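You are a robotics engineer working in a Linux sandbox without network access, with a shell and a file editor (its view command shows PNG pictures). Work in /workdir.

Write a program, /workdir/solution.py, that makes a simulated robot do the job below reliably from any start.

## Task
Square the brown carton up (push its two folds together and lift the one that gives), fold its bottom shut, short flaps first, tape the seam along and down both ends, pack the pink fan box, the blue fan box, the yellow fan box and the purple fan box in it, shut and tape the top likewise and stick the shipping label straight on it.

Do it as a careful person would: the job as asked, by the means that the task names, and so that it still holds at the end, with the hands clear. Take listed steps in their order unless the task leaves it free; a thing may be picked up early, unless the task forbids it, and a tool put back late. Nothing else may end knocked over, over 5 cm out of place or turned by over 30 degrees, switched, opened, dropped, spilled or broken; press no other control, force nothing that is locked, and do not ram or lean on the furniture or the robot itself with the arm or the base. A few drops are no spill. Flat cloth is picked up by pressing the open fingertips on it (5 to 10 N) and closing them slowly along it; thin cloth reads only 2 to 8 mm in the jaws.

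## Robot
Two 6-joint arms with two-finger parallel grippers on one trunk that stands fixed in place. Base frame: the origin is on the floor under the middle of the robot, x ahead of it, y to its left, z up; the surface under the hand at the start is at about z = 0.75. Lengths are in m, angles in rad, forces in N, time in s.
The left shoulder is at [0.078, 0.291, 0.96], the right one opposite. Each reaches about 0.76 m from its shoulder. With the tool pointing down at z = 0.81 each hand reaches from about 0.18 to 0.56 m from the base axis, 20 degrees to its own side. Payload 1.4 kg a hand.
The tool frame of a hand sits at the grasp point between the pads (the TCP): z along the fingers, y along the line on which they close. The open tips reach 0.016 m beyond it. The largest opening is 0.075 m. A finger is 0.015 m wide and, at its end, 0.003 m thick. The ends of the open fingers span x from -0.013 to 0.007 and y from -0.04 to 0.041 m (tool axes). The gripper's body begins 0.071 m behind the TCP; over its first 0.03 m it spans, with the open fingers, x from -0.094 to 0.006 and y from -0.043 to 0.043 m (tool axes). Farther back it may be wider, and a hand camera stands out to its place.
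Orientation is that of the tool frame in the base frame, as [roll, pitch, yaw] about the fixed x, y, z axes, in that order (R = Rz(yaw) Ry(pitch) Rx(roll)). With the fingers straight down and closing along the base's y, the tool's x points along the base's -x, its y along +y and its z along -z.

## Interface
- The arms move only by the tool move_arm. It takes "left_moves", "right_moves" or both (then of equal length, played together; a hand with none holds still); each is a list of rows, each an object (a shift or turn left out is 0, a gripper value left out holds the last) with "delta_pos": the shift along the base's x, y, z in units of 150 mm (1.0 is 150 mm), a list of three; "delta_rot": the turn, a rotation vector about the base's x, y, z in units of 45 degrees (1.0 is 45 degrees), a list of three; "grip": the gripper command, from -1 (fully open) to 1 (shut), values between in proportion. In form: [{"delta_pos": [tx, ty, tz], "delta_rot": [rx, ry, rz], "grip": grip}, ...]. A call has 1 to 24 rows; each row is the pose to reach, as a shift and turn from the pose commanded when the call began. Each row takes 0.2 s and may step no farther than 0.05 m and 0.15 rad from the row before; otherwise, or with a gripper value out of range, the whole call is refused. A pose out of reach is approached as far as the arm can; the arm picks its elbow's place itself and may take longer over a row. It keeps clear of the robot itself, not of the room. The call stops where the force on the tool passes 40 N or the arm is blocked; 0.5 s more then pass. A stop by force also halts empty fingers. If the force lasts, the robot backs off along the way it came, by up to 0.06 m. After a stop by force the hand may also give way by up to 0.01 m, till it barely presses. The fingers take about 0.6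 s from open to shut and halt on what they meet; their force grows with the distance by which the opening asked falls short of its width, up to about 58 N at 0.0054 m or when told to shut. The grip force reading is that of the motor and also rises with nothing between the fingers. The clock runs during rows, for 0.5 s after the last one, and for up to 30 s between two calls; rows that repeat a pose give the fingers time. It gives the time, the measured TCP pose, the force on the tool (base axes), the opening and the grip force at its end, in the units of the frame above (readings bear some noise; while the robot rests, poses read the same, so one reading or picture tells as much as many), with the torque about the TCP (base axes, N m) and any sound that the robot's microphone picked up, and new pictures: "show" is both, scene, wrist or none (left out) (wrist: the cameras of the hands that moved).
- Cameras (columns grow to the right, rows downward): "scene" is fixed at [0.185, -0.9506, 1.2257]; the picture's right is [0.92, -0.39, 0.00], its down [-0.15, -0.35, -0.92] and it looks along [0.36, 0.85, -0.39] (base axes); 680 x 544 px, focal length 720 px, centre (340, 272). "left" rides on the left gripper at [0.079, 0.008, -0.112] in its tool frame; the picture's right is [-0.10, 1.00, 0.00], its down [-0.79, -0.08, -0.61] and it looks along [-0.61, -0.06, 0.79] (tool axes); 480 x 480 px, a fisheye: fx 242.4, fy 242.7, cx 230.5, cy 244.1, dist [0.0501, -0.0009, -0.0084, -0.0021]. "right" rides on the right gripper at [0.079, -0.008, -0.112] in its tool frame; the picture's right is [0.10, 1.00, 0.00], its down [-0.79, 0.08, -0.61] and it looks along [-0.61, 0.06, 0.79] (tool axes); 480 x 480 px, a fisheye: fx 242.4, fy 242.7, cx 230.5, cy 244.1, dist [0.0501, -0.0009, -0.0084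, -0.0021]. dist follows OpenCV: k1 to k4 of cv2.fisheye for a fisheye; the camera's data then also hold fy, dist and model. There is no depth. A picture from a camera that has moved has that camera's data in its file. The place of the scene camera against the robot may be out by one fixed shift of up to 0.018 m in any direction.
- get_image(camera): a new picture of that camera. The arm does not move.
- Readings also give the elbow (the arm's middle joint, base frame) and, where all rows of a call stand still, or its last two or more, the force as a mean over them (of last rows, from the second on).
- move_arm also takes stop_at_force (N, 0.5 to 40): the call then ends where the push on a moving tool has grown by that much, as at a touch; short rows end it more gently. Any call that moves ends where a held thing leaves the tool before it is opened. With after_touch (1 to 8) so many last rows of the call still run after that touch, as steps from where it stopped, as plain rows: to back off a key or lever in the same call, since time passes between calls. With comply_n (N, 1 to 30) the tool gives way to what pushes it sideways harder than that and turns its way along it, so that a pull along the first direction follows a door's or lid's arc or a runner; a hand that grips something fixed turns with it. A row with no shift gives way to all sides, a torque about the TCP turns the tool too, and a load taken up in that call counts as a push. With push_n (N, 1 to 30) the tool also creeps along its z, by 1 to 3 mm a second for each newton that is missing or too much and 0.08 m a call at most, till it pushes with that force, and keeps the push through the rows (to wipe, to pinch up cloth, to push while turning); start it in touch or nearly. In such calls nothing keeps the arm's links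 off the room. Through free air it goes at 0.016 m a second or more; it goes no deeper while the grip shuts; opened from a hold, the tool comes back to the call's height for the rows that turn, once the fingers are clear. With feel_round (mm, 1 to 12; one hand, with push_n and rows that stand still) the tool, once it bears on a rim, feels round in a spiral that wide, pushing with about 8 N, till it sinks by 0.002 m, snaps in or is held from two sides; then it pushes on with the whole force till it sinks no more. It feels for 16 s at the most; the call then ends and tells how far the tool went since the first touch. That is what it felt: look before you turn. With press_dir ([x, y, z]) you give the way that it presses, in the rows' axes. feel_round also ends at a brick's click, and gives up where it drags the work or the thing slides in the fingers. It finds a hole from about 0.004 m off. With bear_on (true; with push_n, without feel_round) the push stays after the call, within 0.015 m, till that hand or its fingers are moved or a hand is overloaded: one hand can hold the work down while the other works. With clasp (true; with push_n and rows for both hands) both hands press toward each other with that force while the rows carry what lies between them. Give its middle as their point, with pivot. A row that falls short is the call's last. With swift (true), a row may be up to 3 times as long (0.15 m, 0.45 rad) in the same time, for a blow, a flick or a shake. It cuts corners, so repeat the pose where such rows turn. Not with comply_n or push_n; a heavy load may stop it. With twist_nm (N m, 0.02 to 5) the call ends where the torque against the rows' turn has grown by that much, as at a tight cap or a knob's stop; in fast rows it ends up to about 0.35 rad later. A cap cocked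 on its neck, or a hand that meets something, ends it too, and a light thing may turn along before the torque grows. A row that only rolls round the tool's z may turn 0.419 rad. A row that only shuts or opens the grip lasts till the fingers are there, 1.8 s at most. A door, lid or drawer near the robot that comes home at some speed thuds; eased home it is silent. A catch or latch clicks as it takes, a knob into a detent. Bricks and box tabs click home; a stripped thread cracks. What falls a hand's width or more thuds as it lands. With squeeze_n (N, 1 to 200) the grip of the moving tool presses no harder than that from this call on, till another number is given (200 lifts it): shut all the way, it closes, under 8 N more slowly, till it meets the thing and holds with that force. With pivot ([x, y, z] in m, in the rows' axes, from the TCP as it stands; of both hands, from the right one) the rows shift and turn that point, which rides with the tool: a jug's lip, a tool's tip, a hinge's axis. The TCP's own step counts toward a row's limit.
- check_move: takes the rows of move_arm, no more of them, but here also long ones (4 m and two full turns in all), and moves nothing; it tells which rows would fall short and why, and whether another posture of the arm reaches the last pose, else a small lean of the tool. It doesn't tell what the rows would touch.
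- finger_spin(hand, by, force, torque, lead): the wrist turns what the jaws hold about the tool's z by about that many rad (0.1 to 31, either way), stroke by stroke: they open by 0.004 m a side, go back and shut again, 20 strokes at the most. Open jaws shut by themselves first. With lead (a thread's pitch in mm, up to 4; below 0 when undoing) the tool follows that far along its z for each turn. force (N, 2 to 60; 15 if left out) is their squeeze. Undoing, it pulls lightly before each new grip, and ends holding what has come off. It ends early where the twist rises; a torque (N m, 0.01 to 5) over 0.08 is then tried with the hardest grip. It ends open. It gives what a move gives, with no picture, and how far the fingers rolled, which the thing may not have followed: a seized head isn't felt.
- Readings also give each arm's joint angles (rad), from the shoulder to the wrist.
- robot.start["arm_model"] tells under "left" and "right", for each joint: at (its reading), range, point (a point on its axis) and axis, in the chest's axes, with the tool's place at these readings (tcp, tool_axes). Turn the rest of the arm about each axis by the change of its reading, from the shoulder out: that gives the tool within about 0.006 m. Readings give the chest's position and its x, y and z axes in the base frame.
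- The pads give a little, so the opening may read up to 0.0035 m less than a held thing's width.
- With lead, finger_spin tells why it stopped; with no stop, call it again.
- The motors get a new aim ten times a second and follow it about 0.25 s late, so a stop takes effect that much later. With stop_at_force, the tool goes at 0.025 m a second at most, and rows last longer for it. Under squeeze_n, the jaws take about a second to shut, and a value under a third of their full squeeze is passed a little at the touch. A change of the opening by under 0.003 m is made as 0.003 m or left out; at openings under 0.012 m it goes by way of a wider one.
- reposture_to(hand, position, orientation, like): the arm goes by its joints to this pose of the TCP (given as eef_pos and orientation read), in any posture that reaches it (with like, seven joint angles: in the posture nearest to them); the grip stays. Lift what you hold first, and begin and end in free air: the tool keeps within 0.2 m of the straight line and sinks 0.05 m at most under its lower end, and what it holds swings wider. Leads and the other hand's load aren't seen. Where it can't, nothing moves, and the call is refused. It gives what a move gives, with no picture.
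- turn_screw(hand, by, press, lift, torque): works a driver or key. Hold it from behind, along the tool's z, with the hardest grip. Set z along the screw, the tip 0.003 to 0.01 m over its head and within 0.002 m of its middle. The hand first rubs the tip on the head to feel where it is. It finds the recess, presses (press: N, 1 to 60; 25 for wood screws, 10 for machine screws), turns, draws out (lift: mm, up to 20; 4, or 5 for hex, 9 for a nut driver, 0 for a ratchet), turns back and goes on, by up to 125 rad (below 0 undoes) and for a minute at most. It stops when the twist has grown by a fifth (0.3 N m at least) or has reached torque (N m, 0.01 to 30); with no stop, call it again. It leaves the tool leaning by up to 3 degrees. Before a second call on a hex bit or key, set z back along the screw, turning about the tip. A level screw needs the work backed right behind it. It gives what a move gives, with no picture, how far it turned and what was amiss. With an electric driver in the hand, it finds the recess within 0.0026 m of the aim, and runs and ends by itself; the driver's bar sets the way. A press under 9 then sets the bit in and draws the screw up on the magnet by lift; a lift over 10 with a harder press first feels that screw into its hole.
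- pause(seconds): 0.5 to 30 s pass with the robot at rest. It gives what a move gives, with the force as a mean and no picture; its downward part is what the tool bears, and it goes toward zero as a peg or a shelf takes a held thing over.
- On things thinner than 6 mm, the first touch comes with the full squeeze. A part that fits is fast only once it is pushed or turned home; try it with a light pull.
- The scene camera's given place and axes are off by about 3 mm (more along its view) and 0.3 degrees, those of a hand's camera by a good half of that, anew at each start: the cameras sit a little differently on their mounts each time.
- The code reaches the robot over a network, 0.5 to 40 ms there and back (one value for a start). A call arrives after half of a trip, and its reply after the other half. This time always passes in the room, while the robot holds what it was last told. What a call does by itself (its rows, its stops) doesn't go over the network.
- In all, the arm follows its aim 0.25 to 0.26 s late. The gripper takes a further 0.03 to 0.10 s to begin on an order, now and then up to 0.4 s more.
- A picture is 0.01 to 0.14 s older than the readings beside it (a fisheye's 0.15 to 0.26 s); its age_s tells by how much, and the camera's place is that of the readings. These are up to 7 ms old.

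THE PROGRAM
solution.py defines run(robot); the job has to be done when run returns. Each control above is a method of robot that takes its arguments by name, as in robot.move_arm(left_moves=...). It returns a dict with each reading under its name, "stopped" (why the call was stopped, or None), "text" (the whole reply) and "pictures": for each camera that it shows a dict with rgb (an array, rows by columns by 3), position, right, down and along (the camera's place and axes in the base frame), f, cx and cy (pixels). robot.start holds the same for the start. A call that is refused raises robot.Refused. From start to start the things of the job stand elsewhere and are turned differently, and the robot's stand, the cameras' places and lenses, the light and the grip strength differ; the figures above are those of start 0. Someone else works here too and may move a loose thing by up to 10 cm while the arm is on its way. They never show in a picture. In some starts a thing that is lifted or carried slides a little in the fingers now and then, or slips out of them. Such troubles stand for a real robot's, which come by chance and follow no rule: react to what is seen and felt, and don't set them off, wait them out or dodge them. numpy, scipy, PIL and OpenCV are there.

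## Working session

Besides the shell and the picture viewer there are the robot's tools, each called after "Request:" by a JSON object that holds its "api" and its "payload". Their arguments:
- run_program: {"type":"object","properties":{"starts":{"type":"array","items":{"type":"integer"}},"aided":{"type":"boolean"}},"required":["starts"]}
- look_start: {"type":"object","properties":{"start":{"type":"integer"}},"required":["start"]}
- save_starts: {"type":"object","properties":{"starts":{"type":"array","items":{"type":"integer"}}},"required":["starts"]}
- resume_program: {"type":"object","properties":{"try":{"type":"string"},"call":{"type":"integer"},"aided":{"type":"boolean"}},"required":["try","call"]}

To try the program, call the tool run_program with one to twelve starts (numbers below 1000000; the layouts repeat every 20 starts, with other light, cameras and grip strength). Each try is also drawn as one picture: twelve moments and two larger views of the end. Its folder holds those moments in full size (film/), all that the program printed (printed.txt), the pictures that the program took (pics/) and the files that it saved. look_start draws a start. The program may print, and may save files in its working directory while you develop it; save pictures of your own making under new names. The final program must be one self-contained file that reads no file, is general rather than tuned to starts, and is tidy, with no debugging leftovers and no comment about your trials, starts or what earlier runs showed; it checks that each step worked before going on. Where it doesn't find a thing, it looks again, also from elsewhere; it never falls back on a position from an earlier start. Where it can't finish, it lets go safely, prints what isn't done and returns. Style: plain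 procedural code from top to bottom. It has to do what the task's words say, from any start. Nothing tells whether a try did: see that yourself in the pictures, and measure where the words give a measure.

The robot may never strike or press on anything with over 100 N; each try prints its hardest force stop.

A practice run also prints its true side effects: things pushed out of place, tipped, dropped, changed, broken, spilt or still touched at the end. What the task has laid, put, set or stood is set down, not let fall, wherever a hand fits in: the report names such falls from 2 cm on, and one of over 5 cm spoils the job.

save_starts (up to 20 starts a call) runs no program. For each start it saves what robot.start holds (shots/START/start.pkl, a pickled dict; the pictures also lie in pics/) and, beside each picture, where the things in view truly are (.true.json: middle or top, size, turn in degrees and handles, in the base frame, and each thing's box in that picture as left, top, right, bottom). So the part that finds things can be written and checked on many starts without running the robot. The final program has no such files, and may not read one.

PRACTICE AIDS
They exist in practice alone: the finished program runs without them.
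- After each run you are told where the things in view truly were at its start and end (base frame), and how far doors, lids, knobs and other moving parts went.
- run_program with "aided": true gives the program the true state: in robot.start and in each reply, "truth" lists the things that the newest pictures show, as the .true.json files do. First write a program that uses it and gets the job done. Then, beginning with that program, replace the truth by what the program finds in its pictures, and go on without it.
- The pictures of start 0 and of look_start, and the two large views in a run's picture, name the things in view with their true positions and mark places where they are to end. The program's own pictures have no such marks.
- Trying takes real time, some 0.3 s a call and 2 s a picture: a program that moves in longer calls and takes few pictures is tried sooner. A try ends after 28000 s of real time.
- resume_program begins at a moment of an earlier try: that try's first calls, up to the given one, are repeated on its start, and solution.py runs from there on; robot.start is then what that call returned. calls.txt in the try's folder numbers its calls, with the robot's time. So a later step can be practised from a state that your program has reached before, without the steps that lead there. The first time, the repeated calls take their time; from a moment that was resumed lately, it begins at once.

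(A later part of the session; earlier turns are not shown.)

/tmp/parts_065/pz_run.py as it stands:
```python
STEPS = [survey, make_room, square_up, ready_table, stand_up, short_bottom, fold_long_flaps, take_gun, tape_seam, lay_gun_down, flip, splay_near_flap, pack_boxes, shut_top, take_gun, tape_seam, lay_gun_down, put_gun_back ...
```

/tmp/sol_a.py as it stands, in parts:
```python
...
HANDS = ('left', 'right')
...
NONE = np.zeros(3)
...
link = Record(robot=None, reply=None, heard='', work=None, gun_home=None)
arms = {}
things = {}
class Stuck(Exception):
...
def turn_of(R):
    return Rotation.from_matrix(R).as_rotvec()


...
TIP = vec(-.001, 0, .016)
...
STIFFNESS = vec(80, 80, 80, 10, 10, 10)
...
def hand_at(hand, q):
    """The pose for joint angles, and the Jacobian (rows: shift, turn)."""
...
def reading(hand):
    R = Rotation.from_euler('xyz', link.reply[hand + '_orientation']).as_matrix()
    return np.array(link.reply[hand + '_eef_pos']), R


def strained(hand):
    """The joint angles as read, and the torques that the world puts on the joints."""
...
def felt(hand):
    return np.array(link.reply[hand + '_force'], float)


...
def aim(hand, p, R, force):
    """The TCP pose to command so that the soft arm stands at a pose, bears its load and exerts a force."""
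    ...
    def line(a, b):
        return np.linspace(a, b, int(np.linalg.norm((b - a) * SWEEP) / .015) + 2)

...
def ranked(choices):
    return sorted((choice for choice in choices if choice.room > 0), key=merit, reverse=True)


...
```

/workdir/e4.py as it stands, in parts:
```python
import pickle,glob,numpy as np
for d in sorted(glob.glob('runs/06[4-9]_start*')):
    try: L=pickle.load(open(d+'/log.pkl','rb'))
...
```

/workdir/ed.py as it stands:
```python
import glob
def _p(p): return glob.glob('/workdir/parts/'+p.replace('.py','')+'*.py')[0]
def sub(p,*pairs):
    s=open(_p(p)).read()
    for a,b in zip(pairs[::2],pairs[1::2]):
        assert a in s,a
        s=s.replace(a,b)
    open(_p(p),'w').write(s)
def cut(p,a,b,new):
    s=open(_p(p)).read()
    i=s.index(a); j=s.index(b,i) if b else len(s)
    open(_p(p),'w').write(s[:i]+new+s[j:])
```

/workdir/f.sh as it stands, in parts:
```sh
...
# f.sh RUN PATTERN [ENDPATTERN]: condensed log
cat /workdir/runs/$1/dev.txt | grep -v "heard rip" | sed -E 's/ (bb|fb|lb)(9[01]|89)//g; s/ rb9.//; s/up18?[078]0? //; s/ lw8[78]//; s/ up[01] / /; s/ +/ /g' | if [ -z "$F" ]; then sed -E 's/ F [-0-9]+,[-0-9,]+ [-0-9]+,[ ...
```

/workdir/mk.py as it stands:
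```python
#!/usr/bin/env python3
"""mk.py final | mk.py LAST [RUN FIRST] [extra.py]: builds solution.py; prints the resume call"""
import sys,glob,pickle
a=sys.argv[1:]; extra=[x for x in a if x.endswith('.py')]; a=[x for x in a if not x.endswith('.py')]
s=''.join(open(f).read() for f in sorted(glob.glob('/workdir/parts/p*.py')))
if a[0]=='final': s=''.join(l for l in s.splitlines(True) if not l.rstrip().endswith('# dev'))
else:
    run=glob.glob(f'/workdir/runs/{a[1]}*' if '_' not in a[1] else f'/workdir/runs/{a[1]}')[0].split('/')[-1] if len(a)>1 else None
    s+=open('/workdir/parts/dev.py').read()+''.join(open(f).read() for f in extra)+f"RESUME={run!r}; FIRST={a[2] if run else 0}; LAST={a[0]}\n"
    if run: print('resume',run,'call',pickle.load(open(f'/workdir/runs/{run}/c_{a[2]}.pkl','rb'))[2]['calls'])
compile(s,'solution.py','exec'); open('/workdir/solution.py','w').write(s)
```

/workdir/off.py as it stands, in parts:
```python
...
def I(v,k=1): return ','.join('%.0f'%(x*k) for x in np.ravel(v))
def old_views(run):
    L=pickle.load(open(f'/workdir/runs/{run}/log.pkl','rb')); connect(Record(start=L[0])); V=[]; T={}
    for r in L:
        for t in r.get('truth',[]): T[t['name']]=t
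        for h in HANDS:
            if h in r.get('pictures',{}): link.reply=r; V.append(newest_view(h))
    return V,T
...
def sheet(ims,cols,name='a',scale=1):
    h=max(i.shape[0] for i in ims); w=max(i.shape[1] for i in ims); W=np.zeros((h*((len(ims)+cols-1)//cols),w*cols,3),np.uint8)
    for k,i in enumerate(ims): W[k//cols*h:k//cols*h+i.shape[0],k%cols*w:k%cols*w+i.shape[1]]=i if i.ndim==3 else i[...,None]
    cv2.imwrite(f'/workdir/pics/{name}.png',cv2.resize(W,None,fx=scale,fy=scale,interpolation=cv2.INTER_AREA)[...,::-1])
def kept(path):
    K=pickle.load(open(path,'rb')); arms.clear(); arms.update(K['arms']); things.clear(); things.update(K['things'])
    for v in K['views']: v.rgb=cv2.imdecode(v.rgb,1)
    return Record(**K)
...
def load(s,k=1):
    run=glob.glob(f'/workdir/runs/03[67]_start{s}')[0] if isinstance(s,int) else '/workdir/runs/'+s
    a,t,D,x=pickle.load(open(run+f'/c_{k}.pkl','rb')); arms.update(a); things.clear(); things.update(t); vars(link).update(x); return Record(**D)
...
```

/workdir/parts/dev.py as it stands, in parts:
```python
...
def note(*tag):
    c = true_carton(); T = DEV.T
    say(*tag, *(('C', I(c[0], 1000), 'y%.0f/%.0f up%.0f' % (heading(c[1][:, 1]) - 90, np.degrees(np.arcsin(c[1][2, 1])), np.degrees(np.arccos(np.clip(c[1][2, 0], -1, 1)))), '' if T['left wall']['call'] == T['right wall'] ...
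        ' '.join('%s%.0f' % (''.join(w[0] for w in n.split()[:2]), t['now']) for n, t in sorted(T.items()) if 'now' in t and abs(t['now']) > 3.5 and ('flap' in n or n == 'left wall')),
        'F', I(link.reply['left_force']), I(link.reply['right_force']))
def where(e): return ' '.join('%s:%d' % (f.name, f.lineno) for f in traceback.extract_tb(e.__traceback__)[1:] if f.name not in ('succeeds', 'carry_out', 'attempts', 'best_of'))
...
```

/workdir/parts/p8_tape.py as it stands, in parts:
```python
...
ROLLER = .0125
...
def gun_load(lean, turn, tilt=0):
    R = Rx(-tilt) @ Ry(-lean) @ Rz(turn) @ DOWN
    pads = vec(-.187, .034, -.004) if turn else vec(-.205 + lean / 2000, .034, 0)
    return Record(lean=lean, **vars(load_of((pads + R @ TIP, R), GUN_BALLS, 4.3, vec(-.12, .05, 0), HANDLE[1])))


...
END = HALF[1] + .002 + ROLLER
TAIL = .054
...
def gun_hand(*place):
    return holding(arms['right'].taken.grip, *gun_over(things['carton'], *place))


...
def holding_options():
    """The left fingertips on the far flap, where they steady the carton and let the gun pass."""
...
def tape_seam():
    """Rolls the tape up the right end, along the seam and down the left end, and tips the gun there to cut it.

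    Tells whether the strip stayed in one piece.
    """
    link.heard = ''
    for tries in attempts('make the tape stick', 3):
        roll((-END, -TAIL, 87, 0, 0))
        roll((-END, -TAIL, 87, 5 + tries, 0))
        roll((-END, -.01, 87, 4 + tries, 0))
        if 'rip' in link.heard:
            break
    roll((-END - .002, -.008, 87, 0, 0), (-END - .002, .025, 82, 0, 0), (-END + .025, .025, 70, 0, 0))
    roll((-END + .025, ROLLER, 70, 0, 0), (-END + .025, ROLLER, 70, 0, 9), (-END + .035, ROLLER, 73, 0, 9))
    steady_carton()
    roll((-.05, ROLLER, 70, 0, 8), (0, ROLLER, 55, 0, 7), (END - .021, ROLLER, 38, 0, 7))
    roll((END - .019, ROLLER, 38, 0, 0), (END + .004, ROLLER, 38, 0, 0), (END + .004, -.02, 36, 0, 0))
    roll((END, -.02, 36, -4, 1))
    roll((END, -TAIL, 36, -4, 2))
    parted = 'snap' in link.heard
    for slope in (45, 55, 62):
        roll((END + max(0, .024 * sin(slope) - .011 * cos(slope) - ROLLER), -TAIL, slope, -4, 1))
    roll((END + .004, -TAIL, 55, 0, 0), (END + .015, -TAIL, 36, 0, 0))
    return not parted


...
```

```bash
cd /workdir; cat parts/p4_things.py; cat parts/pz_run.py
```

```text
# ---------------------------------------------------------------- the things on the table

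REST = {'left': (50, -25, 125, 45, 0, 0), 'right': (-35, -25, 125, 45, 0, 0)}
TOUR = {'left': [(35, 35, 95, 80, -40, -30), (15, 35, 90, 55, -60, -80), (45, 50, 55, 15, -70, 35),
                 (-60, 60, 60, -40, 35, -60), (-45, 45, 55, 70, 35, 90), (-60, -35, 110, 60, 10, 55),
                 (-35, -20, 100, 75, 20, -90), (0, -30, 150, 45, -60, -105), (45, 0, 160, -40, -75, 95)],
        'right': [(60, -20, 110, 75, -25, 105), (35, -20, 110, 75, -20, -90), (60, 5, 125, 30, -50, -105),
                  (55, 30, 95, 75, -45, -40), (60, 50, 50, 35, -65, 95), (-15, 40, 70, 75, 50, -105),
                  (-40, -5, 105, 65, 20, 0), (-40, 10, 130, 55, 60, 75), (-45, 10, 150, -75, 20, -40)]}
BOXES = ('pink', 'blue', 'yellow', 'purple')
FLAT = vec(.272, .416, .011)
LABEL = vec(.114, .076, 0)
ROLL_AT, HANDLE_AT, HANDLE = vec(-.105, .059, 0), vec(-.235, .034, 0), vec(.13, .022, .034)
ROLL = .053
GUN_HEIGHT = TABLE + .029
GUN_COLOURS = ('red', 'orange')
AROUND_BOX, AROUND_HANDLE = .072, .05


def obstacles(*but):
    return [b for name, thing in things.items() if name not in but for b in thing.blocks]


def rest(*hands):
    for hand in hands:
        travel(hand, hand_at(hand, np.radians(REST[hand]))[:2])


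def box_at(x, y, angle, z=TABLE + BOX[2] / 2):
    return Record(at=vec(x, y, z), place=vec(x, y, angle), R=Rz(angle), blocks=[block([x, y, z], Rz(angle), BOX)])


def gun_at(at, R):
    """The gun's origin is the middle of its roller; its x runs from the handle to there, its y toward the roll."""
    parts = ((ROLL_AT, [.1, .1, .058]), ([-.03, .01, 0], [.085, .05, .058]), (HANDLE_AT, HANDLE))
    return Record(at=at, R=R, place=vec(*(at + R @ HANDLE_AT)[:2], heading(R[:, 0])),
                  blocks=[block(at + R @ centre, R, size) for centre, size in parts])


def gun_lying(x, y, angle):
    """The gun on its side, with the middle of its handle at x, y."""
    return gun_at(vec(x, y, GUN_HEIGHT) - Rz(angle) @ HANDLE_AT, Rz(angle))


def gun_bodies(gun):
    tail = block(gun.at + gun.R @ [-.055, -.004, 0], gun.R @ Rz(-10), [.11, .003, .048])
    return [solid(gun.blocks[2]), solid(tail), drum(gun.at + gun.R @ ROLL_AT, gun.R, ROLL, .05)]


def label_at(x, y, angle):
    """The label on its feeder; its x points away from the end that hangs over."""
    at, R = vec(x, y, TABLE + FEEDER[2]), Rz(angle)
    return Record(at=at, R=R, place=vec(x, y, angle),
                  blocks=[block(at + R @ [.027, 0, -FEEDER[2] / 2], R, FEEDER), block(at, R, LABEL)])


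def flat_at(x, y, angle):
    angle = wrapped(angle, 180)
    return Record(at=vec(x, y, TABLE), place=vec(x, y, angle), R=Rz(angle),
                  blocks=[block([x, y, TABLE + .0065], Rz(angle), FLAT)])


def leaflet_block(foot, middle, angle=0, width=.44):
    R = Rz(angle) @ Ry(30)
    return block(vec(foot, middle, TABLE) + R @ [.1, 0, .153], R, [.2, width, .306])


def box_evidence(view, colour):
    """Print and glare on a box hardly count against it."""
    image = cv2.morphologyEx(evidence(view, [colour]), cv2.MORPH_CLOSE, np.ones((5, 5)))
    return np.where(view.rgb.max(-1) > 230, np.maximum(image, -.3), image)


def find_box(colour, views, known):
    images = [box_evidence(view, colour) for view in views]
    z = things[colour].at[2] if known else TABLE + BOX[2] / 2
    start = spot_from_above(views, images, BOX[:2], z + .01, known)
    x, match = fit(lambda x: [solid(box_at(*x, z).blocks[0])], [start] + known, [.006, .006, 6], views, images)
    return box_at(*x, z), match


def find_flat(views, known):
    images = [evidence(view, ['brown']) for view in views]
    start = spot_from_above(views, images, FLAT[:2], TABLE + FLAT_TOP, known)
    x, match = fit(lambda x: [solid(block(flat_at(*x).at + Rz(x[2]) @ (FLAT * [u, v, 0] + .0065 * UP), Rz(x[2]), FLAT / [2, 3, 1]))
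                              for u, v in product((-.25, .25), (-1 / 3, 0, 1 / 3))], [start] + known, [.004, .004, 2],
                   views, images)
    return flat_at(*x), match


def find_gun(views, known):
    images = [evidence(view, GUN_COLOURS) for view in views]
    roll = np.r_[spot_from_above(views, images, (.08, .08), GUN_HEIGHT + .02, known)[:2], 0]
    start = max((vec(*(roll + Rz(angle) @ (HANDLE_AT - ROLL_AT))[:2], angle) for angle in range(-180, 180, 8)),
                key=lambda x: covered(views, images, gun_bodies(gun_lying(*x))))
    x, match = fit(lambda x: gun_bodies(gun_lying(*x)), [start] + known, [.006, .006, 4], views, images)
    return gun_lying(*x), match


def whiteness(view):
    """1 where a pixel is much lighter than the table, -1 where it is not, and 0 on the leaflet."""
    light = np.log(cv2.GaussianBlur(view.rgb.min(-1).astype(np.float32), (0, 0), .7) + 3)
    light = cv2.morphologyEx(light, cv2.MORPH_CLOSE, np.ones((5, 5))) - arms[view.hand].light
    score = np.clip((light - .25) * 5, -1, 1)
    score = np.where(hidden(view), np.maximum(score, 0), score)
    return np.float32(score * (1 - silhouette(view, [solid(things['leaflet'].blocks[0])])))


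def find_label(views, known):
    images = [whiteness(view) for view in views]
    start = spot_from_above(views, images, LABEL[:2], TABLE + FEEDER[2], known)
    x, match = fit(lambda x: [solid(label_at(*x).blocks[1])], [start] + known, [.004, .004, 4], views, images)
    return label_at(*x), match


def find_leaflet(spots):
    """The leaning board with the instructions, from the many spots on its print."""
    spots = spots[(abs(spots - [.8, .05, .92]) < [.3, .4, .08]).all(1)]
    foot = spots[:, 0] - (spots[:, 2] - TABLE) * np.tan(np.radians(30))
    on = abs(foot - np.median(foot)) < .025
    slope, base = np.polyfit(spots[on, 1], foot[on], 1)
    middle = np.percentile(spots[on, 1], [2, 98]).mean() - .005
    return Record(blocks=[leaflet_block(base + slope * middle - .003, middle, -np.degrees(slope))])


def find_table(views):
    """The table's near and left edges: beyond them lies the green floor. The next work place is at its right end."""
    xs, ys = np.arange(.16, .56, .005), np.arange(-.5, .5, .005)
    grid = np.stack(np.meshgrid(xs, ys, [TABLE], indexing='ij'), -1)[:, :, 0]
    votes, floor = [], np.float32(TINTS['floor'])
    for view in views:
        tint = cv2.blur(tint_of(view.rgb) - arms[view.hand].grey, (3, 3))
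        share = tint @ floor / (floor @ floor)
        lit = np.log(view.rgb.min(-1) + 3.) > arms[view.hand].light - .6
        score = np.where(lit | (np.linalg.norm(tint, axis=-1) > .3), 1, 0) - 2. * (abs(share - 1.1) < .6) * (abs(tint @ [.54, -.84]) < .12)
        votes.append(sampled(view, np.float32(score * ~hidden(view)), grid))
    plan = np.sum(votes, 0) / (np.abs(votes).sum(0) + .5) - .2
    total = plan[::-1].cumsum(0)[::-1].cumsum(1)
    near, left = np.unravel_index(total.argmax(), total.shape)
    corner, next_place = vec(xs[near], ys[left], TABLE), (([.1, -1.19, 0], [.3, .4, .03]), ([.585, -1.18, 0], [.7, .4, .3]))
    return Record(near=corner[0], left=corner[1], blocks=[block(corner + at, np.eye(3), size) for at, size in next_place])


def survey():
    """Looks all over the table with both hands, calibrates the arms and finds the things."""
    things['unknown'] = Record(blocks=[block([.6, 0, .79], np.eye(3), [.9, 1.3, .1]), leaflet_block(.54, 0, width=1.2),
                                       block([.6, -.9, TABLE], np.eye(3), [1, .6, .3])])
    rest(*HANDS)
    views = []
    for hand in HANDS:
        for angles in TOUR[hand]:
            travel(hand, hand_at(hand, np.radians(angles))[:2])
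            views += snap(hand)
        rest(hand)
    spots = calibrate(views)
    level(spots, views)
    keep('survey', views, spots)  # dev
    take_stock(views, spots)


def take_stock(views, spots):
    learn_grey(views)
    things.clear()
    things.update(leaflet=find_leaflet(spots), table=find_table(views))
    sought = BOXES + ('carton', 'gun', 'label')
    for _ in attempts('find everything'):
        found = {name: find(name, views, []) for name in sought}
        things.update({name: thing for name, (thing, _) in found.items()})
        sought = [name for name, (_, sure) in found.items() if not sure]
        if not sought:
            break
        views += look_around(surroundings(things[sought[0]]), 65, views[-2:])[2:]
    link.gun_home = things['gun']
    rest(*HANDS)


def surroundings(thing):
    return thing.blocks[0][0] + CORNERS * [.1, .1, 0]


def find(name, views, known):
    """Where a thing lies on the table, and whether the views show it beyond doubt."""
    if name in BOXES:
        thing, match = find_box(name, views, known)
    else:
        thing, match = {'carton': find_flat, 'gun': find_gun, 'label': find_label}[name](views, known)
    thing.match = match  # dev
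    return thing, match > (.25 if name in BOXES else .5)


def find_again(name, hand):
    """Finds a thing anew: from where the hand is, or else from elsewhere."""
    views, before = snap(hand), things[name]
    for _ in attempts('find the ' + name + ' box' * (name in BOXES), 5):
        thing, sure = find(name, views, [before.place])
        keep(name, views); say('again', name, len(views), '%.2f' % thing.match, I((thing.place - before.place) * [1000, 1000, 1]))  # dev
        if sure and (len(views) > 1 or np.linalg.norm(thing.at - before.at) < .015):
            things[name] = thing
            return thing
        views += look(hand, surroundings(before), views, 65)


# ---------------------------------------------------------------- picking up and setting down

def load_of(grasp, balls, weight, centre, width):
    """A thing as the hand bears it, from the hand's pose in the thing's own axes."""
    p, R = grasp
    return Record(grasp=grasp, balls=np.c_[(balls[:, :3] - p) @ R, balls[:, 3]], weight=weight, centre=(centre - p) @ R,
                  point=-p @ R, width=width)


def holding(load, at, R):
    """The pose of a hand whose load has this pose."""
    return at + R @ load.grasp[0], R @ load.grasp[1]


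def grasp_option(hand, load, spots, blocks, opening):
    """Gripping a thing, or letting it go, at each of these spots."""
    poses = [holding(load, spot.at + height * UP, spot.R) for spot in spots for height in (.07, 0)]
    return option(hand, poses, blocks, opening, grip=load, spots=spots)


def fetch(name, choice, goal):
    """Picks a thing up and takes the hand to a goal. That fails where the thing has been moved, or slips."""
    before, hand, load = things[name], choice.hand, choice.grip
    travel(hand, choice.poses[0], opening=choice.opening)
    settle(hand)
    thing = find_again(name, hand)
    if name in BOXES:
        thing = box_at(*thing.at[:2], before.place[2] + wrapped(thing.place[2] - before.place[2], 180))
    above = holding(load, thing.at + .07 * UP, thing.R)
    if stride(above, arms[hand].goal, .02) > 1:
        return False
    move(**{hand: above})
    move(.008, **{hand: holding(load, thing.at, thing.R)})
    settle(hand)
    say('pick', name, I(pose(hand)[0] - arms[hand].goal[0], 1000), I(felt(hand)), I(choice.room, 1000))  # dev
    if behind(hand) < .007:
        set_jaws(squeeze=25 if name in BOXES else 200, **{hand: 0})
    if not holds(hand, load):
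        set_jaws(**{hand: choice.opening})
        move(.02, **{hand: above})
        return False
    arms[hand].load, arms[hand].taken = load, Record(name=name, spot=thing, grip=load, opening=choice.opening)
    del things[name]
    move(.012, **{hand: above})
    return bring(hand, goal)


def bring(hand, goal):
    if arms[hand].load:
        travel(hand, goal, step=.025)
        settle(hand)
    return still_holds(hand)


def still_holds(hand):
    """Tells whether a hand has kept what it took, and if not, finds where that has fallen."""
    if arms[hand].load:
        return True
    (p, R), name = pose(hand), arms[hand].taken.name
    things[name], arms[hand].taken = (box_at if name in BOXES else gun_lying)(*p[:2], heading(R[:, 0])), None
    move(.02, **{hand: (vec(*p[:2], max(p[2], TABLE + .08)), R)})
    find_again(name, hand)
    return False


def release(hand, spot, opening):
    things[arms[hand].taken.name] = spot
    arms[hand].load = arms[hand].taken = None
    set_jaws(**{hand: opening})


def set_down(hand, spot):
    """Lowers a thing that hangs over a spot on the table, and lets it go."""
    taken = arms[hand].taken
    move(.008, **{hand: holding(taken.grip, spot.at - .003 * UP, spot.R)})
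    say('down', taken.name, I(spot.place * [1000, 1000, 1]), I(pose(hand)[0] - arms[hand].goal[0], 1000), I(felt(hand)))  # dev
    if still_holds(hand):
        arms[hand].load = None
        move(**{hand: pose(hand)})
        release(hand, spot, taken.opening)
        move(.02, **{hand: holding(taken.grip, spot.at + .07 * UP, spot.R)})
        find_again(taken.name, hand)


def put_back(hand):
    """Sets what a hand holds down where it was picked up."""
    taken = arms[hand].taken
    if bring(hand, holding(taken.grip, taken.spot.at + .07 * UP, taken.spot.R)):
        set_down(hand, taken.spot)


def gap_of(some, others):
    """The gap between two sets of blocks."""
    return min(gap_to_blocks(np.pad(np.vstack([solid(shape) for shape in a]), [(0, 0), (0, 1)]), b)
               for a, b in ((some, others), (others, some)))


def room_for(thing, blocks):
    """The gap between a thing on the table and these blocks or the table's edges."""
    table, (x, y, _) = things['table'], thing.blocks[0][0]
    edge = min(x - table.near - .04, table.left - .025 - y)
    return min(edge, gap_of(thing.blocks, blocks)) if edge > 0 else edge


def opened():
    return hasattr(things.get('carton'), 'plates')


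def reserved():
    """The room that the work on the carton takes and, while it lies flat, that of the hands at its folds."""
    carton, (x, y, yaw) = things['carton'], link.work
    zones = [block([x, y, TABLE], Rz(yaw + turn), [.23, .32, .2]) for turn in (0, 20)]
    if not opened():
        zones.append(block(carton.at, carton.R, [.07, FLAT[1] + .12, .2]))
    return zones


def relocate(name, choice):
    if fetch(name, choice, choice.poses[2]):
        set_down(choice.hand, choice.spots[1])


# ---------------------------------------------------------------- the job

STEPS = (('find the things', survey),
         ('make room on the table', make_room),
         ('square the carton up', square_up),
         ('lay the tape gun ready', ready_table),
         ('stand the carton on its head', stand_up),
         ('fold the short bottom flaps', short_bottom),
         ('fold the long bottom flaps', fold_long_flaps),
         ('tape the bottom', seal),
         ('turn the carton upright', flip),
         ('open its top wide', splay_near_flap),
         ('pack the fan boxes', pack_boxes),
         ('shut the top', shut_top),
         ('tape the top', seal),
         ('put the tape gun back', put_gun_back),
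         ('stick the label on', stick_label))


def let_go():
    """Eases both hands off, sets down what they hold, takes them clear and looks how the carton stands."""
    for hand in HANDS:
        p, R = pose(hand)
        move(.01, **{hand: (p, R)})
        if not arms[hand].taken:
            arms[hand].load = None
            set_jaws(**{hand: max(jaws(hand), .02)})
        way = [(p - .02 * R[:, 2] + height * UP, R) for height in (.02, .05, .08)]
        move(.01, **{hand: way[:1] + [at for at in way[1:] if option(hand, [at], []).room > 0]})
    for hand in HANDS:
        if arms[hand].taken:
            put_back(hand)
        rest(hand)
    if opened():
        see_carton(flaps=[side for side, angle in enumerate(things['carton'].upper) if side in (FAR, NEAR) or angle < 85])


def succeeds(step):
    try:
        step()
    except (Stuck, link.robot.Refused) as trouble:
        print('Trouble:', trouble)
        say('TROUBLE', trouble, where(trouble))  # dev
        return False
    return True


def carry_out(step):
    for _ in range(3):
        if succeeds(step):
            return True
        succeeds(let_go)
    return False


def run(robot):
    connect(robot)
    undone = [what for what, _ in STEPS]
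    for what, step in STEPS:
        if carry_out(step):
            undone.remove(what)
        elif step is not put_gun_back:
            break
    print('Not done: ' + ', '.join(undone) if undone else 'The carton is packed, taped and labelled.')
```

```bash
cd /workdir; cat > x1.py <<'E'
_roll=roll
def roll(*steps):
    if len(steps)==3 and steps[0][2]==87:
        a=np.array(steps[0]); _roll(tuple(a))
        for b in steps[1:]:
            b=np.array(b)
            for s in (.33,.67,1):
                _roll(tuple(a+(b-a)*s)); link.robot.get_image(camera='scene')
            a=b
    else: _roll(*steps)
E
python3 - <<'E'
import sys; sys.path.insert(0,'/workdir')
from ed import *
sub('p8_tape',"roll((END, -.02, 36, -4, 1))","roll((END, -.02, 36, -6, 1))","roll((END, -TAIL, 36, -4, 2))","roll((END, -TAIL, 36, -6, 2))")
E
./mk.py 7 069_start131 7 x1.py
```

```text
resume 069_start131 call 245
```

Request:
{"api": "resume_program", "payload": {"try": "069_start131", "call": 245, "aided": true}}

```text
start 131: the program ran to its end; ended at 613 s after 82 calls; force stops 0; side effects: none; picture: runs/070_start131/film.png
truly, at the start (base frame, m): brown carton middle [0.409, 0.025, 0.752], turned -57.0 degrees; pink fan box middle [0.342, 0.241, 0.77], turned 30.0 degrees; brown carton inside top [0.371, 0.001, 0.838], turned -57.0 degrees; blue fan box middle [0.366, 0.363, 0.77], turned -3.0 degrees; yellow fan box middle [0.633, 0.202, 0.77], turned -143.0 degrees; purple fan box middle [0.509, 0.319, 0.77], turned 3.0 degrees; shipping label middle [0.743, -0.209, 0.825], turned -74.0 degrees; brown carton left bottom flap middle [0.314, 0.006, 0.759], turned to 0.0 degrees (shut 90.0, open 0.0); brown carton front bottom flap middle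 [0.33, -0.026, 0.752], turned to 0.0 degrees (shut 90.0, open 0.0); brown carton left wall middle [0.39, 0.055, 0.759], turned to 2.0 degrees (shut 90.0, open 0.0); brown carton back bottom flap middle [0.422, -0.169, 0.762], turned to 0.0 degrees (shut 90.0, open 0.0); brown carton right bottom flap middle [0.444, -0.196, 0.755], turned to -0.0 degrees (shut 90.0, open 0.0); brown carton back wall middle [0.501, -0.118, 0.762], turned to 178.0 degrees (shut 90.0, open 0.0); brown carton left top flap middle [0.466, 0.103, 0.759], turned to 0.0 degrees (shut 90.0, open 0.0); brown carton front top flap middle [0.488, 0.076, 0.752], turned to 0.0 degrees (shut 90.0, open 0.0); brown carton right wall middle [0.52, -0.148, 0.755], turned to 2.0 degrees (shut 90.0, open 0.0)
truly, at the end (base frame, m): brown carton middle [0.336, -0.217, 0.886], turned -51.0 degrees; pink fan box middle [0.303, 0.278, 0.77], turned 32.0 degrees; brown carton inside top [0.403, -0.162, 0.931], turned -51.0 degrees; blue fan box middle [0.366, 0.363, 0.77], turned -3.0 degrees; yellow fan box middle [0.633, 0.202, 0.77], turned -143.0 degrees; purple fan box middle [0.509, 0.319, 0.77], turned 3.0 degrees; shipping label middle [0.743, -0.209, 0.825], turned -74.0 degrees; brown carton left bottom flap middle [0.355, -0.104, 0.931], turned to 92.7 degrees (shut 90.0, open 0.0); brown carton left wall middle [0.329, -0.07, 0.886], turned to 87.7 degrees (shut 90.0, open 0.0); brown carton back bottom flap middle [0.441, -0.14, 0.937], turned to 90.5 degrees (shut 90.0, open 0.0); brown carton right wall middle [0.482, -0.259, 0.886], turned to 87.7 degrees (shut 90.0, open 0.0); brown carton right bottom flap middle [0.456, -0.225, 0.925], turned to 100.6 degrees (shut 90.0, open 0.0);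 brown carton front bottom flap middle [0.369, -0.19, 0.937], turned to 90.3 degrees (shut 90.0, open 0.0); brown carton back wall middle [0.475, -0.113, 0.886], turned to 92.3 degrees (shut 90.0, open 0.0); brown carton left top flap middle [0.329, -0.07, 0.797], turned to 0.1 degrees (shut 90.0, open 0.0); brown carton right top flap middle [0.482, -0.259, 0.797], turned to -0.0 degrees (shut 90.0, open 0.0)
truly, parts that move: brown carton left bottom flap turns from 90 (shut) to 0 (open) degrees: 0 at the start, 0 to 148.4 on the way, 92.7 at the end; brown carton front bottom flap turns from 90 (shut) to 0 (open) degrees: 0 at the start, 0 to 90.4 on the way, 90.3 at the end; brown carton left wall turns from 90 (shut) to 0 (open) degrees: 2 at the start, 2 to 134.6 on the way, 87.7 at the end; brown carton back bottom flap turns from 90 (shut) to 0 (open) degrees: 0 at the start, 0 to 90.5 on the way, 90.5 at the end; brown carton right bottom flap turns from 90 (shut) to 0 (open) degrees: -0 at the start, -0.1 to 165.1 on the way, 100.6 at the end; brown carton back wall turns from 90 (shut) to 0 (open) degrees: 178 at the start, 45.4 to 178 on the way, 92.3 at the end; brown carton left top flap turns from 90 (shut) to 0 (open) degrees: 0 at the start, 0 to 0.1 on the way, 0.1 at the end; brown carton front top flap turns from 90 (shut) to 0 (open) degrees: 0 at the start, -2.4 to 1 on the way, 0.6 at the end
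```

```bash
cd /workdir; cut -c1-170 runs/070_start131/dev.txt | sed -E 's/ (bb|fb|lb)(9[01]|89)//g; s/ up180//; s/ lw88//; s/ rb[0-9]*//' | head -60; grep -n "link.work" parts/*.py | cut -c1-150; grep -n "^def work_place" -B2 -A22 parts/*.py | cut -d- -f3-
```

```text
#245 REPLAY OFF left 16
#245 == 7 seal t=461
#254 seen 392,-160,887 y37 s88 90,90,90,90 0.99 C 401,-163,886 y37/0  lb96 F 0,2,16 -2,0,-0
#259 again gun 1 0.81 -1,-4,1
#262 pick gun 0,-0,0 -0,1,1 39
#268 lean 14 12,-1,-0 0.99 h0,8,-5
#269 -136,-54,87,0,0 h2,8,-5 d13,-4,4 d-1,-1,2 C 401,-163,886 y37/0  lb96 F 1,1,16 3,-1,-3
#270 heard rip
#270 -136,-54,87,5,0 h-1,8,-5 d13,-4,5 d-1,1,-0 C 401,-163,886 y37/0  lb96 F -0,2,18 2,-2,-6
#271 heard rip
#271 -136,-10,87,4,0 h-0,8,-5 d13,-4,4 d-1,-1,-6 C 401,-163,886 y37/0  lb96 F 1,1,16 2,-3,-6
#272 -138,-8,87,0,0 h-0,6,-5 d14,-4,4 d-1,1,-0 C 401,-163,886 y37/0  lb96 F 1,2,16 -1,-0,-5
#273 -138,3,85,0,0 h1,8,-4 d14,-5,5 d-0,-1,-3 C 401,-164,886 y37/0  lb96 F 2,1,16 0,-0,-5
#275 -138,14,84,0,0 h1,8,-4 d14,-4,3 d-0,-1,0 C 401,-164,886 y37/0  lb96 F 1,2,16 1,-1,-4
#277 -138,25,82,0,0 h1,8,-4 d12,-4,4 d0,-1,-2 C 401,-164,886 y37/0  lb96 F -0,1,16 2,-0,-5
#279 -130,25,78,0,0 h2,9,-4 d13,-4,4 d0,3,1 C 400,-164,886 y37/0  lb96 F 1,1,16 0,0,-3
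#281 -120,25,74,0,0 h2,9,-3 d12,-5,5 d1,1,1 C 400,-164,886 y37/0  lb96 F -0,1,17 1,1,-4
#283 -112,25,70,0,0 h2,6,-4 d13,-4,4 d-2,-1,1 C 400,-164,886 y37/0  lb96 F 1,1,16 -1,-2,-4
#285 heard rip
#285 -102,12,73,0,9 h2,8,-5 d12,-5,4 d-1,2,-4 C 400,-164,886 y37/0  lb96 F 3,0,15 -2,0,3
#285 hold ('15', -115, 68, 30) 31
#286 off d3,-3,-5 d-1,1,-3 C 400,-164,886 y37/0 old lb96 F 1,-2,1 0,1,4
#291 heard rip, rip, rip
#292 heard rip, rip, rip
#292 116,12,38,0,7 h4,2,-1 d1,-1,2 d1,-3,-2 C 400,-164,886 y37/0  lb96 F -1,1,12 0,-1,3
#293 140,-20,36,0,0 h5,3,-3 d1,-1,1 d-1,1,3 C 401,-164,886 y37/0  lb96 F -1,1,12 -0,0,-3
#294 heard rip
#294 136,-20,36,-6,1 h2,5,-3 d2,-3,1 d-2,-3,-6 C 406,-164,886 y39/0  lb96 F 1,-1,10 -4,3,-5
#295 heard rip
#295 136,-54,36,-6,2 h1,6,-3 d3,-3,1 d-3,-3,-5 C 406,-164,886 y39/0  lb95 F 1,-0,11 -3,3,-4
#296 136,-54,45,-4,1 h2,5,-3 d2,-3,1 d-3,-3,-5 C 406,-164,886 y39/0  lb94 F -0,-0,11 -2,2,-4
#297 heard snap
#297 137,-54,55,-4,1 h2,4,-3 d4,-3,1 d-2,-1,-4 C 406,-164,886 y39/0  lb93 F 0,0,12 -2,3,-4
#298 140,-54,62,-4,1 h2,5,-3 d2,-3,1 d-2,0,-1 C 406,-164,886 y39/0  lb93 F -1,0,11 -2,4,-3
#299 152,-54,36,0,0 h3,3,-2 d1,-3,1 d-1,-5,-1 C 406,-164,886 y39/0  lb93 F -0,-0,12 1,-2,-4
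#301 free d-1,1,-10 d2,1,-1 C 406,-164,886 y39/0  lb93 F 0,0,-1 0,0,-5
#307 down gun 222,-503,30 2,-3,3 -0,0,-3
#311 again gun 1 0.81 3,-5,1
#319 seen 396,-163,887 y39 s88 90,90,90,90 0.89 C 406,-164,886 y39/0  lb93 F 0,-0,-0 -1,-0,-1
#320 tape seam 100
#322 tape left 100
#324 tape right 12
#327 tape right 100
#327 END t=613
parts/p4_things.py:313:    carton, (x, y, yaw) = things['carton'], link.work
parts/p6_clasp.py:92:        plans += clasp_plans(carton, side, roll, swing, link.work[:2] + shift)
parts/p6_clasp.py:109:        turn_carton([LEFT], 90, (link.work[2], 20, 0))
parts/p6_clasp.py:116:        if max(np.linalg.norm(carton.at[:2] - link.work[:2]) / .006, abs(carton.angle - link.work[2])) < slack + tries ** 2 / 2:
parts/p6_clasp.py:118:        turn_carton([LEFT, FAR], 0, link.work[2] + vec(1, 4, 8, 14)[:max(2, 4 - tries)])
parts/p9_pack.py:197:    walls, moved = carton_at_work(link.work).blocks, []
parts/p9_pack.py:220:    link.work = vec(*max(WORK_PLACES, key=room))
parts/p9_pack.py:221:    say('work', I(link.work * [100, 100, 1]), I([gap_of(things[n].blocks, reserved()) for n in BOXES + ('gun',)], 1000))  # dev
```

```bash
cd /workdir; cat > e5.py <<'E'
from off import *
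for f in sorted(glob.glob('runs/06[89]*/k*inhand.pkl'))[::2]+glob.glob('runs/069_start131/k*inhand.pkl'):
    K=kept(f); c=things['carton']; 
    ln=[l for l in open(f.rsplit('/',1)[0]+'/dev.txt') if l.startswith('#%d lean'%K.call)][0].split()
    e,l=int(ln[2]),int(ln[3].split(',')[0]); l=l if abs(l-e)>=3 else e
    arms['right'].load=arms['right'].taken.grip=gun_load(l,180)
    o=[]
    for y,z,s,a,d in ((-END,-.01,87,4,0),(-END+.025,.025,70,0,0),(-END+.035,ROLLER,73,0,9),(END-.021,ROLLER,38,0,7),(END+.004,-.02,36,0,0),(END,-.02,36,-6,1)):
        p,R=gun_hand(y,z,s); t,Rt=aim('right',p,R,c.R@[0,a,-d]); 
        ld=arms['right'].load; arms['right'].load=None; t0,R0=aim('right',p,R,NONE); arms['right'].load=ld
        o.append((t,t-t0,np.linalg.norm(turn_of(Rt@R0.T))))
    print(f[5:23],l,' '.join(I(x[1],1000) for x in o),'| dcmd',I(o[1][0]-o[0][0],1000),'dlag',I(np.linalg.norm(o[1][1]-o[0][1]),1000))
E
python3 e5.py; sed -n 185,260p parts/p9_pack.py
```

```text
068_start127/k0217 14 -15,27,16 5,-0,44 -11,-1,-43 -3,7,-7 2,-3,18 16,-36,7 | dcmd -27,39,62 dlag 44
068_start127/k0769 14 -15,27,13 9,-0,44 -14,-1,-41 -3,4,-8 3,1,17 16,-35,3 | dcmd -27,36,65 dlag 47
068_start128/k0217 14 -18,27,16 6,0,43 -11,-1,-41 -3,6,-8 2,-1,19 18,-33,8 | dcmd -29,33,59 dlag 45
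068_start128/k0745 14 -13,27,13 10,0,44 -16,-1,-41 -3,5,-8 2,0,17 16,-36,5 | dcmd -25,37,63 dlag 47
068_start130/k0642 14 -13,26,15 12,0,43 -18,-1,-41 -3,5,-8 3,1,18 16,-36,6 | dcmd -23,36,58 dlag 46
068_start133/k0683 14 -16,27,12 9,-0,42 -14,-0,-40 -3,4,-8 3,1,18 17,-34,2 | dcmd -28,35,62 dlag 47
068_start134/k0647 14 -17,26,12 8,0,43 -13,-1,-41 -3,4,-9 3,1,18 18,-33,2 | dcmd -30,35,66 dlag 48
068_start134/k0904 14 -16,26,13 8,0,44 -13,-1,-42 -3,5,-8 3,0,18 18,-35,2 | dcmd -28,37,67 dlag 47
068_start137/k0348 14 -18,26,15 3,0,44 -9,-1,-42 -3,6,-7 2,-3,18 18,-34,5 | dcmd -31,36,64 dlag 45
068_start139/k0274 20 -18,28,14 5,0,42 -11,-2,-41 -4,10,-7 3,-6,17 17,-39,10 | dcmd -29,37,66 dlag 46
069_start120/k0251 14 -18,26,16 4,-0,43 -9,-1,-41 -3,6,-7 3,-2,19 19,-35,5 | dcmd -27,38,59 dlag 44
069_start120/k0490 14 -18,26,16 4,-0,43 -9,-1,-42 -3,6,-8 3,-2,20 19,-35,5 | dcmd -27,38,59 dlag 44
069_start121/k0317 20 -16,28,17 6,-0,44 -12,-2,-43 -3,9,-8 3,-5,19 17,-40,11 | dcmd -26,38,61 dlag 45
069_start121/k0869 20 -16,28,12 11,0,43 -16,-2,-41 -4,8,-7 3,-2,16 17,-39,6 | dcmd -25,36,66 dlag 49
069_start121/k1069 20 -16,28,12 11,0,43 -16,-2,-41 -4,8,-7 3,-2,16 17,-39,6 | dcmd -25,36,66 dlag 49
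069_start123/k0673 14 -17,25,14 9,2,46 -15,-4,-44 -4,5,-8 3,0,19 22,-34,3 | dcmd -32,34,66 dlag 47
069_start123/k0845 11 -13,25,19 7,1,48 -14,-5,-47 -3,5,-7 2,0,20 22,-35,2 | dcmd -31,40,63 dlag 42
069_start124/k0663 14 -16,26,13 8,0,43 -14,-1,-41 -3,4,-8 3,1,18 18,-35,2 | dcmd -28,36,63 dlag 47
069_start126/k0645 20 -16,29,12 8,0,44 -14,-2,-42 -3,7,-7 3,-2,17 16,-38,5 | dcmd -29,35,69 dlag 49
069_start129/k0341 20 -16,29,16 7,-0,43 -12,-2,-41 -3,9,-8 3,-5,18 15,-39,12 | dcmd -24,37,61 dlag 45
069_start129/k0853 20 -15,28,13 11,0,43 -16,-2,-41 -4,7,-8 3,-2,17 16,-38,7 | dcmd -25,35,64 dlag 49
069_start131/k0270 11 -16,26,13 -0,-0,45 -6,-1,-44 -3,7,-6 2,-4,17 17,-35,2 | dcmd -35,40,71 dlag 44
069_start131/k0509 14 -15,27,14 1,-0,45 -8,-1,-45 -3,8,-6 2,-5,17 16,-37,4 | dcmd -33,40,71 dlag 45
069_start147/k0327 14 -14,27,17 5,-0,45 -11,-1,-44 -2,7,-7 2,-3,19 16,-37,7 | dcmd -26,39,62 dlag 44
069_start154/k0221 14 -21,26,15 3,0,43 -8,-2,-41 -4,5,-8 3,-2,19 20,-32,5 | dcmd -33,33,62 dlag 45
069_start154/k0422 14 -21,25,15 3,0,43 -9,-2,-42 -4,5,-8 3,-2,19 20,-32,5 | dcmd -33,33,63 dlag 45
069_start131/k0389 14 -16,27,13 1,-0,45 -7,-1,-44 -3,8,-6 2,-4,17 17,-37,3 | dcmd -33,40,71 dlag 45
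069_start131/k0509 14 -15,27,14 1,-0,45 -8,-1,-45 -3,8,-6 2,-5,17 16,-37,4 | dcmd -33,40,71 dlag 45
069_start131/k0270 11 -16,26,13 -0,-0,45 -6,-1,-44 -3,7,-6 2,-4,17 17,-35,2 | dcmd -35,40,71 dlag 44
                close_up_row()


def carton_at_work(place):
    return on_table(carton_at(NONE, np.eye(3), lower=[90] * 4), *place[:2], Rz(place[2]))


def clear_boxes():
    """Moves the boxes that lie in the reserved room or would be shut in behind the carton, as far as that can be done now."""
    def shut_in(name):
        return name not in moved and not box_grasps(things[name], obstacles('carton', *BOXES[:BOXES.index(name) + 1]) + walls)

    walls, moved = carton_at_work(link.work).blocks, []
    for _ in range(10):
        gaps = {name: gap_of(things[name].blocks, reserved()) for name in BOXES}
        options = ranked(choice for name, gap in gaps.items() if gap < -.003 or gap < .04 and shut_in(name)
                         for choice in moving_options(name, box_spots(obstacles(name) + reserved()), walls))
        drags = ranked(choice for name, gap in gaps.items() if gap < -.025 and not options
                       for choice in dragging_options(name) if choice.way[1] > .5)
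        if options:
            move_box(options[0])
            moved.append(options[0].name)
        elif drags:
            drag(drags[0])
        else:
            break
    rest(*HANDS)


def make_room():
    """Chooses where to work on the carton, and moves the boxes and the gun out of the way."""
    def room(place):
        fixed = things['label'].blocks + things['leaflet'].blocks
        return min(gap_of(carton_at_work(place).blocks, fixed), place[0] - things['table'].near - .09, .03)

    link.work = vec(*max(WORK_PLACES, key=room))
    say('work', I(link.work * [100, 100, 1]), I([gap_of(things[n].blocks, reserved()) for n in BOXES + ('gun',)], 1000))  # dev
    clear_boxes()
    for _ in attempts('move the gun aside'):
        gun = things['gun']
        if max(choice.room for choice in squaring_options(things['carton'], 'right', gun.blocks)) > .008:
            return
        move_gun(parking_spot(gun, gun.place + list(product((-.03, 0, .03), (-.03, -.05, -.07), (-20, -10, 0))), []))


def ready_table():
    ready_gun()
    clear_boxes()
```

```bash
cd /workdir; rm -f pics/a.png; cat > e6.py <<'E'
from off import *
P=[]
for d in sorted(glob.glob('runs/06[4-9]_start*')):
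    try: L=pickle.load(open(d+'/log.pkl','rb'))
    except Exception: continue
    prev=None
    for r in L:
        if 'left_force' not in r: continue
        link.reply=r
        for h in HANDS:
            if np.linalg.norm(felt(h))>2.5 and not r['stopped']:
                q,t=strained(h); p,R,_=hand_at(h,q-t/STIFFNESS); lag=p-R@TIP-reading(h)[0]
                P.append((np.linalg.norm(felt(h)),np.linalg.norm(lag),h=='left',r['step']=='seal'))
P=np.array(P); W=np.full((600,1000,3),255,np.uint8)
for f in range(0,25,2): cv2.line(W,(f*40,0),(f*40,600),(225,225,225)); cv2.putText(W,str(f),(f*40,595),0,.4,(0,0,0))
for l in range(0,150,10): cv2.line(W,(0,600-l*4),(1000,600-l*4),(225,225,225)); cv2.putText(W,str(l),(0,600-l*4),0,.4,(0,0,0))
for f,l,h,s in P: cv2.circle(W,(int(f*40),int(600-l*4000)),1,((255,0,0) if h else (0,0,255)) if s else (0,150,0),-1)
sheet([W],1)
E
python3 e6.py
```

```text
(no output)
```

View /workdir/pics/a.png

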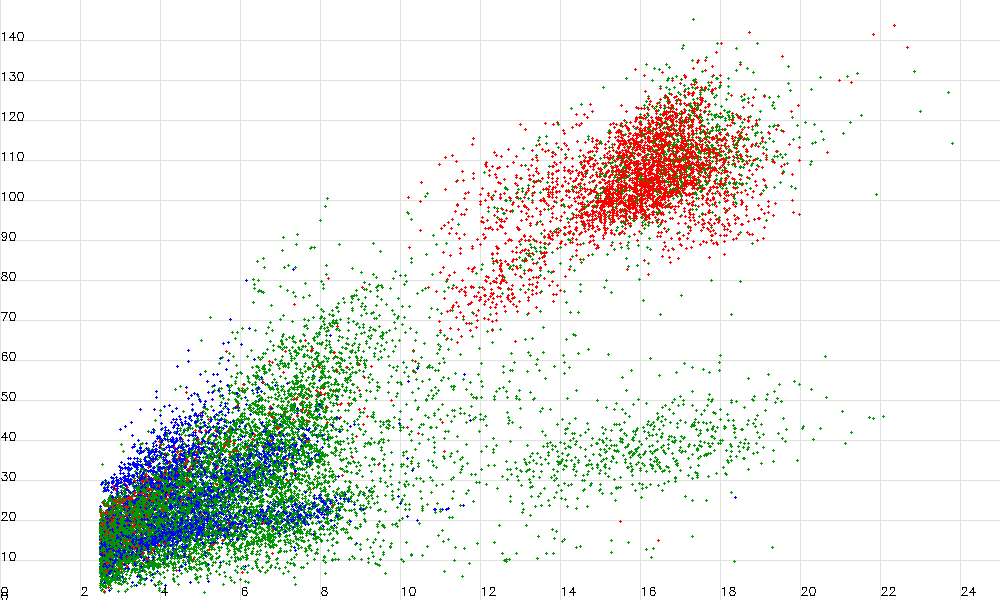

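```bash
cd /workdir; cat > e5.py <<'E'
from off import *
import off
off.MOST_GIVE=1
for f in sorted(glob.glob('runs/06[89]*/k*inhand.pkl'))[::3]+glob.glob('runs/069_start154/k*inhand.pkl'):
    K=kept(f); c=things['carton']; 
    o=[]
    for h in ranked(holding_options()):
        lagg=np.linalg.norm(aim('left',*h.poses[2])[0]-aim('left',*h.poses[1],NONE)[0]); o.append((int(lagg*1000),int(h.room*1000),h.hold))
    par=[];best=0
    for x in sorted(o):
        if x[1]>best+2: par.append(x); best=x[1]
    print(f[14:23],I(c.at[:2],1000),int(c.angle),'now',o[0][:2],' '.join('%d/%d:%s'%(a,b,','.join(map(str,h))) for a,b,h in par[:4]))
E
python3 e5.py; grep -n "^WORK_PLACES" -A2 parts/*.py; grep -h " work " /tmp/dry_*.txt | cut -d' ' -f3 | sort | uniq -c
```

```text
127/k0217 396,-160 35 now (88, 31) 66/24:85,-140,52,30 70/30:85,-140,60,30 72/33:85,-140,68,60
127/k0898 426,-188 39 now (117, 31) 76/33:85,-140,52,60 76/36:85,-140,52,30
128/k0745 408,-167 37 now (97, 30) 70/33:85,-140,52,60 71/36:85,-140,52,30
133/k0239 397,-160 37 now (89, 31) 67/33:85,-140,52,60
134/k0647 424,-166 42 now (132, 32) 73/33:85,-140,52,60 74/36:85,-140,52,30
137/k0218 392,-169 37 now (107, 34) 68/36:85,-140,52,30
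139/k0274 386,-161 38 now (93, 30) 67/33:85,-140,52,60 67/36:85,-140,52,30
120/k0365 402,-161 37 now (88, 31) 69/33:85,-140,52,60 69/36:85,-140,52,30
121/k0317 402,-139 36 now (78, 28) 64/3:85,-140,52,30 65/6:85,-140,52,60 68/9:85,-140,60,30 70/14:85,-140,68,30
121/k0965 402,-163 39 now (117, 30) 69/33:85,-140,52,60 70/36:85,-140,52,30
123/k0673 391,-86 45 now (102, 30) 59/33:85,-140,52,60 60/36:85,-140,52,30
124/k0240 393,-157 40 now (95, 31) 68/33:85,-140,52,60 69/36:85,-140,52,30
126/k0645 403,-163 40 now (104, 30) 72/33:85,-140,52,60 74/36:85,-140,52,30
129/k0743 403,-165 40 now (111, 30) 70/33:85,-140,52,60 72/36:85,-140,52,30
131/k0270 392,-161 36 now (104, 30) 67/36:85,-140,52,30
147/k0217 399,-160 34 now (80, 33) 66/7:85,-140,52,30 68/10:85,-140,52,60 70/15:85,-140,60,30 73/20:85,-140,68,30
154/k0221 406,-152 44 now (121, 31) 69/33:85,-140,52,60 70/36:85,-140,52,30
154/k0422 405,-140 44 now (125, 32) 68/33:85,-140,52,60 68/36:85,-140,52,30
154/k0221 406,-152 44 now (121, 31) 69/33:85,-140,52,60 70/36:85,-140,52,30
154/k0313 407,-144 43 now (107, 30) 68/33:85,-140,52,60 68/36:85,-140,52,30
parts/p9_pack.py:7:WORK_PLACES = ((.4, -.16, 38), (.42, -.16, 40), (.385, -.16, 35), (.37, -.16, 32), (.39, -.11, 39), (.39, -.08, 42))
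parts/p9_pack.py-8-
parts/p9_pack.py-9-
      2 37,-16,32
      1 38,-16,35
      1 39,-8,42
     12 40,-16,38
      4 42,-16,40
```

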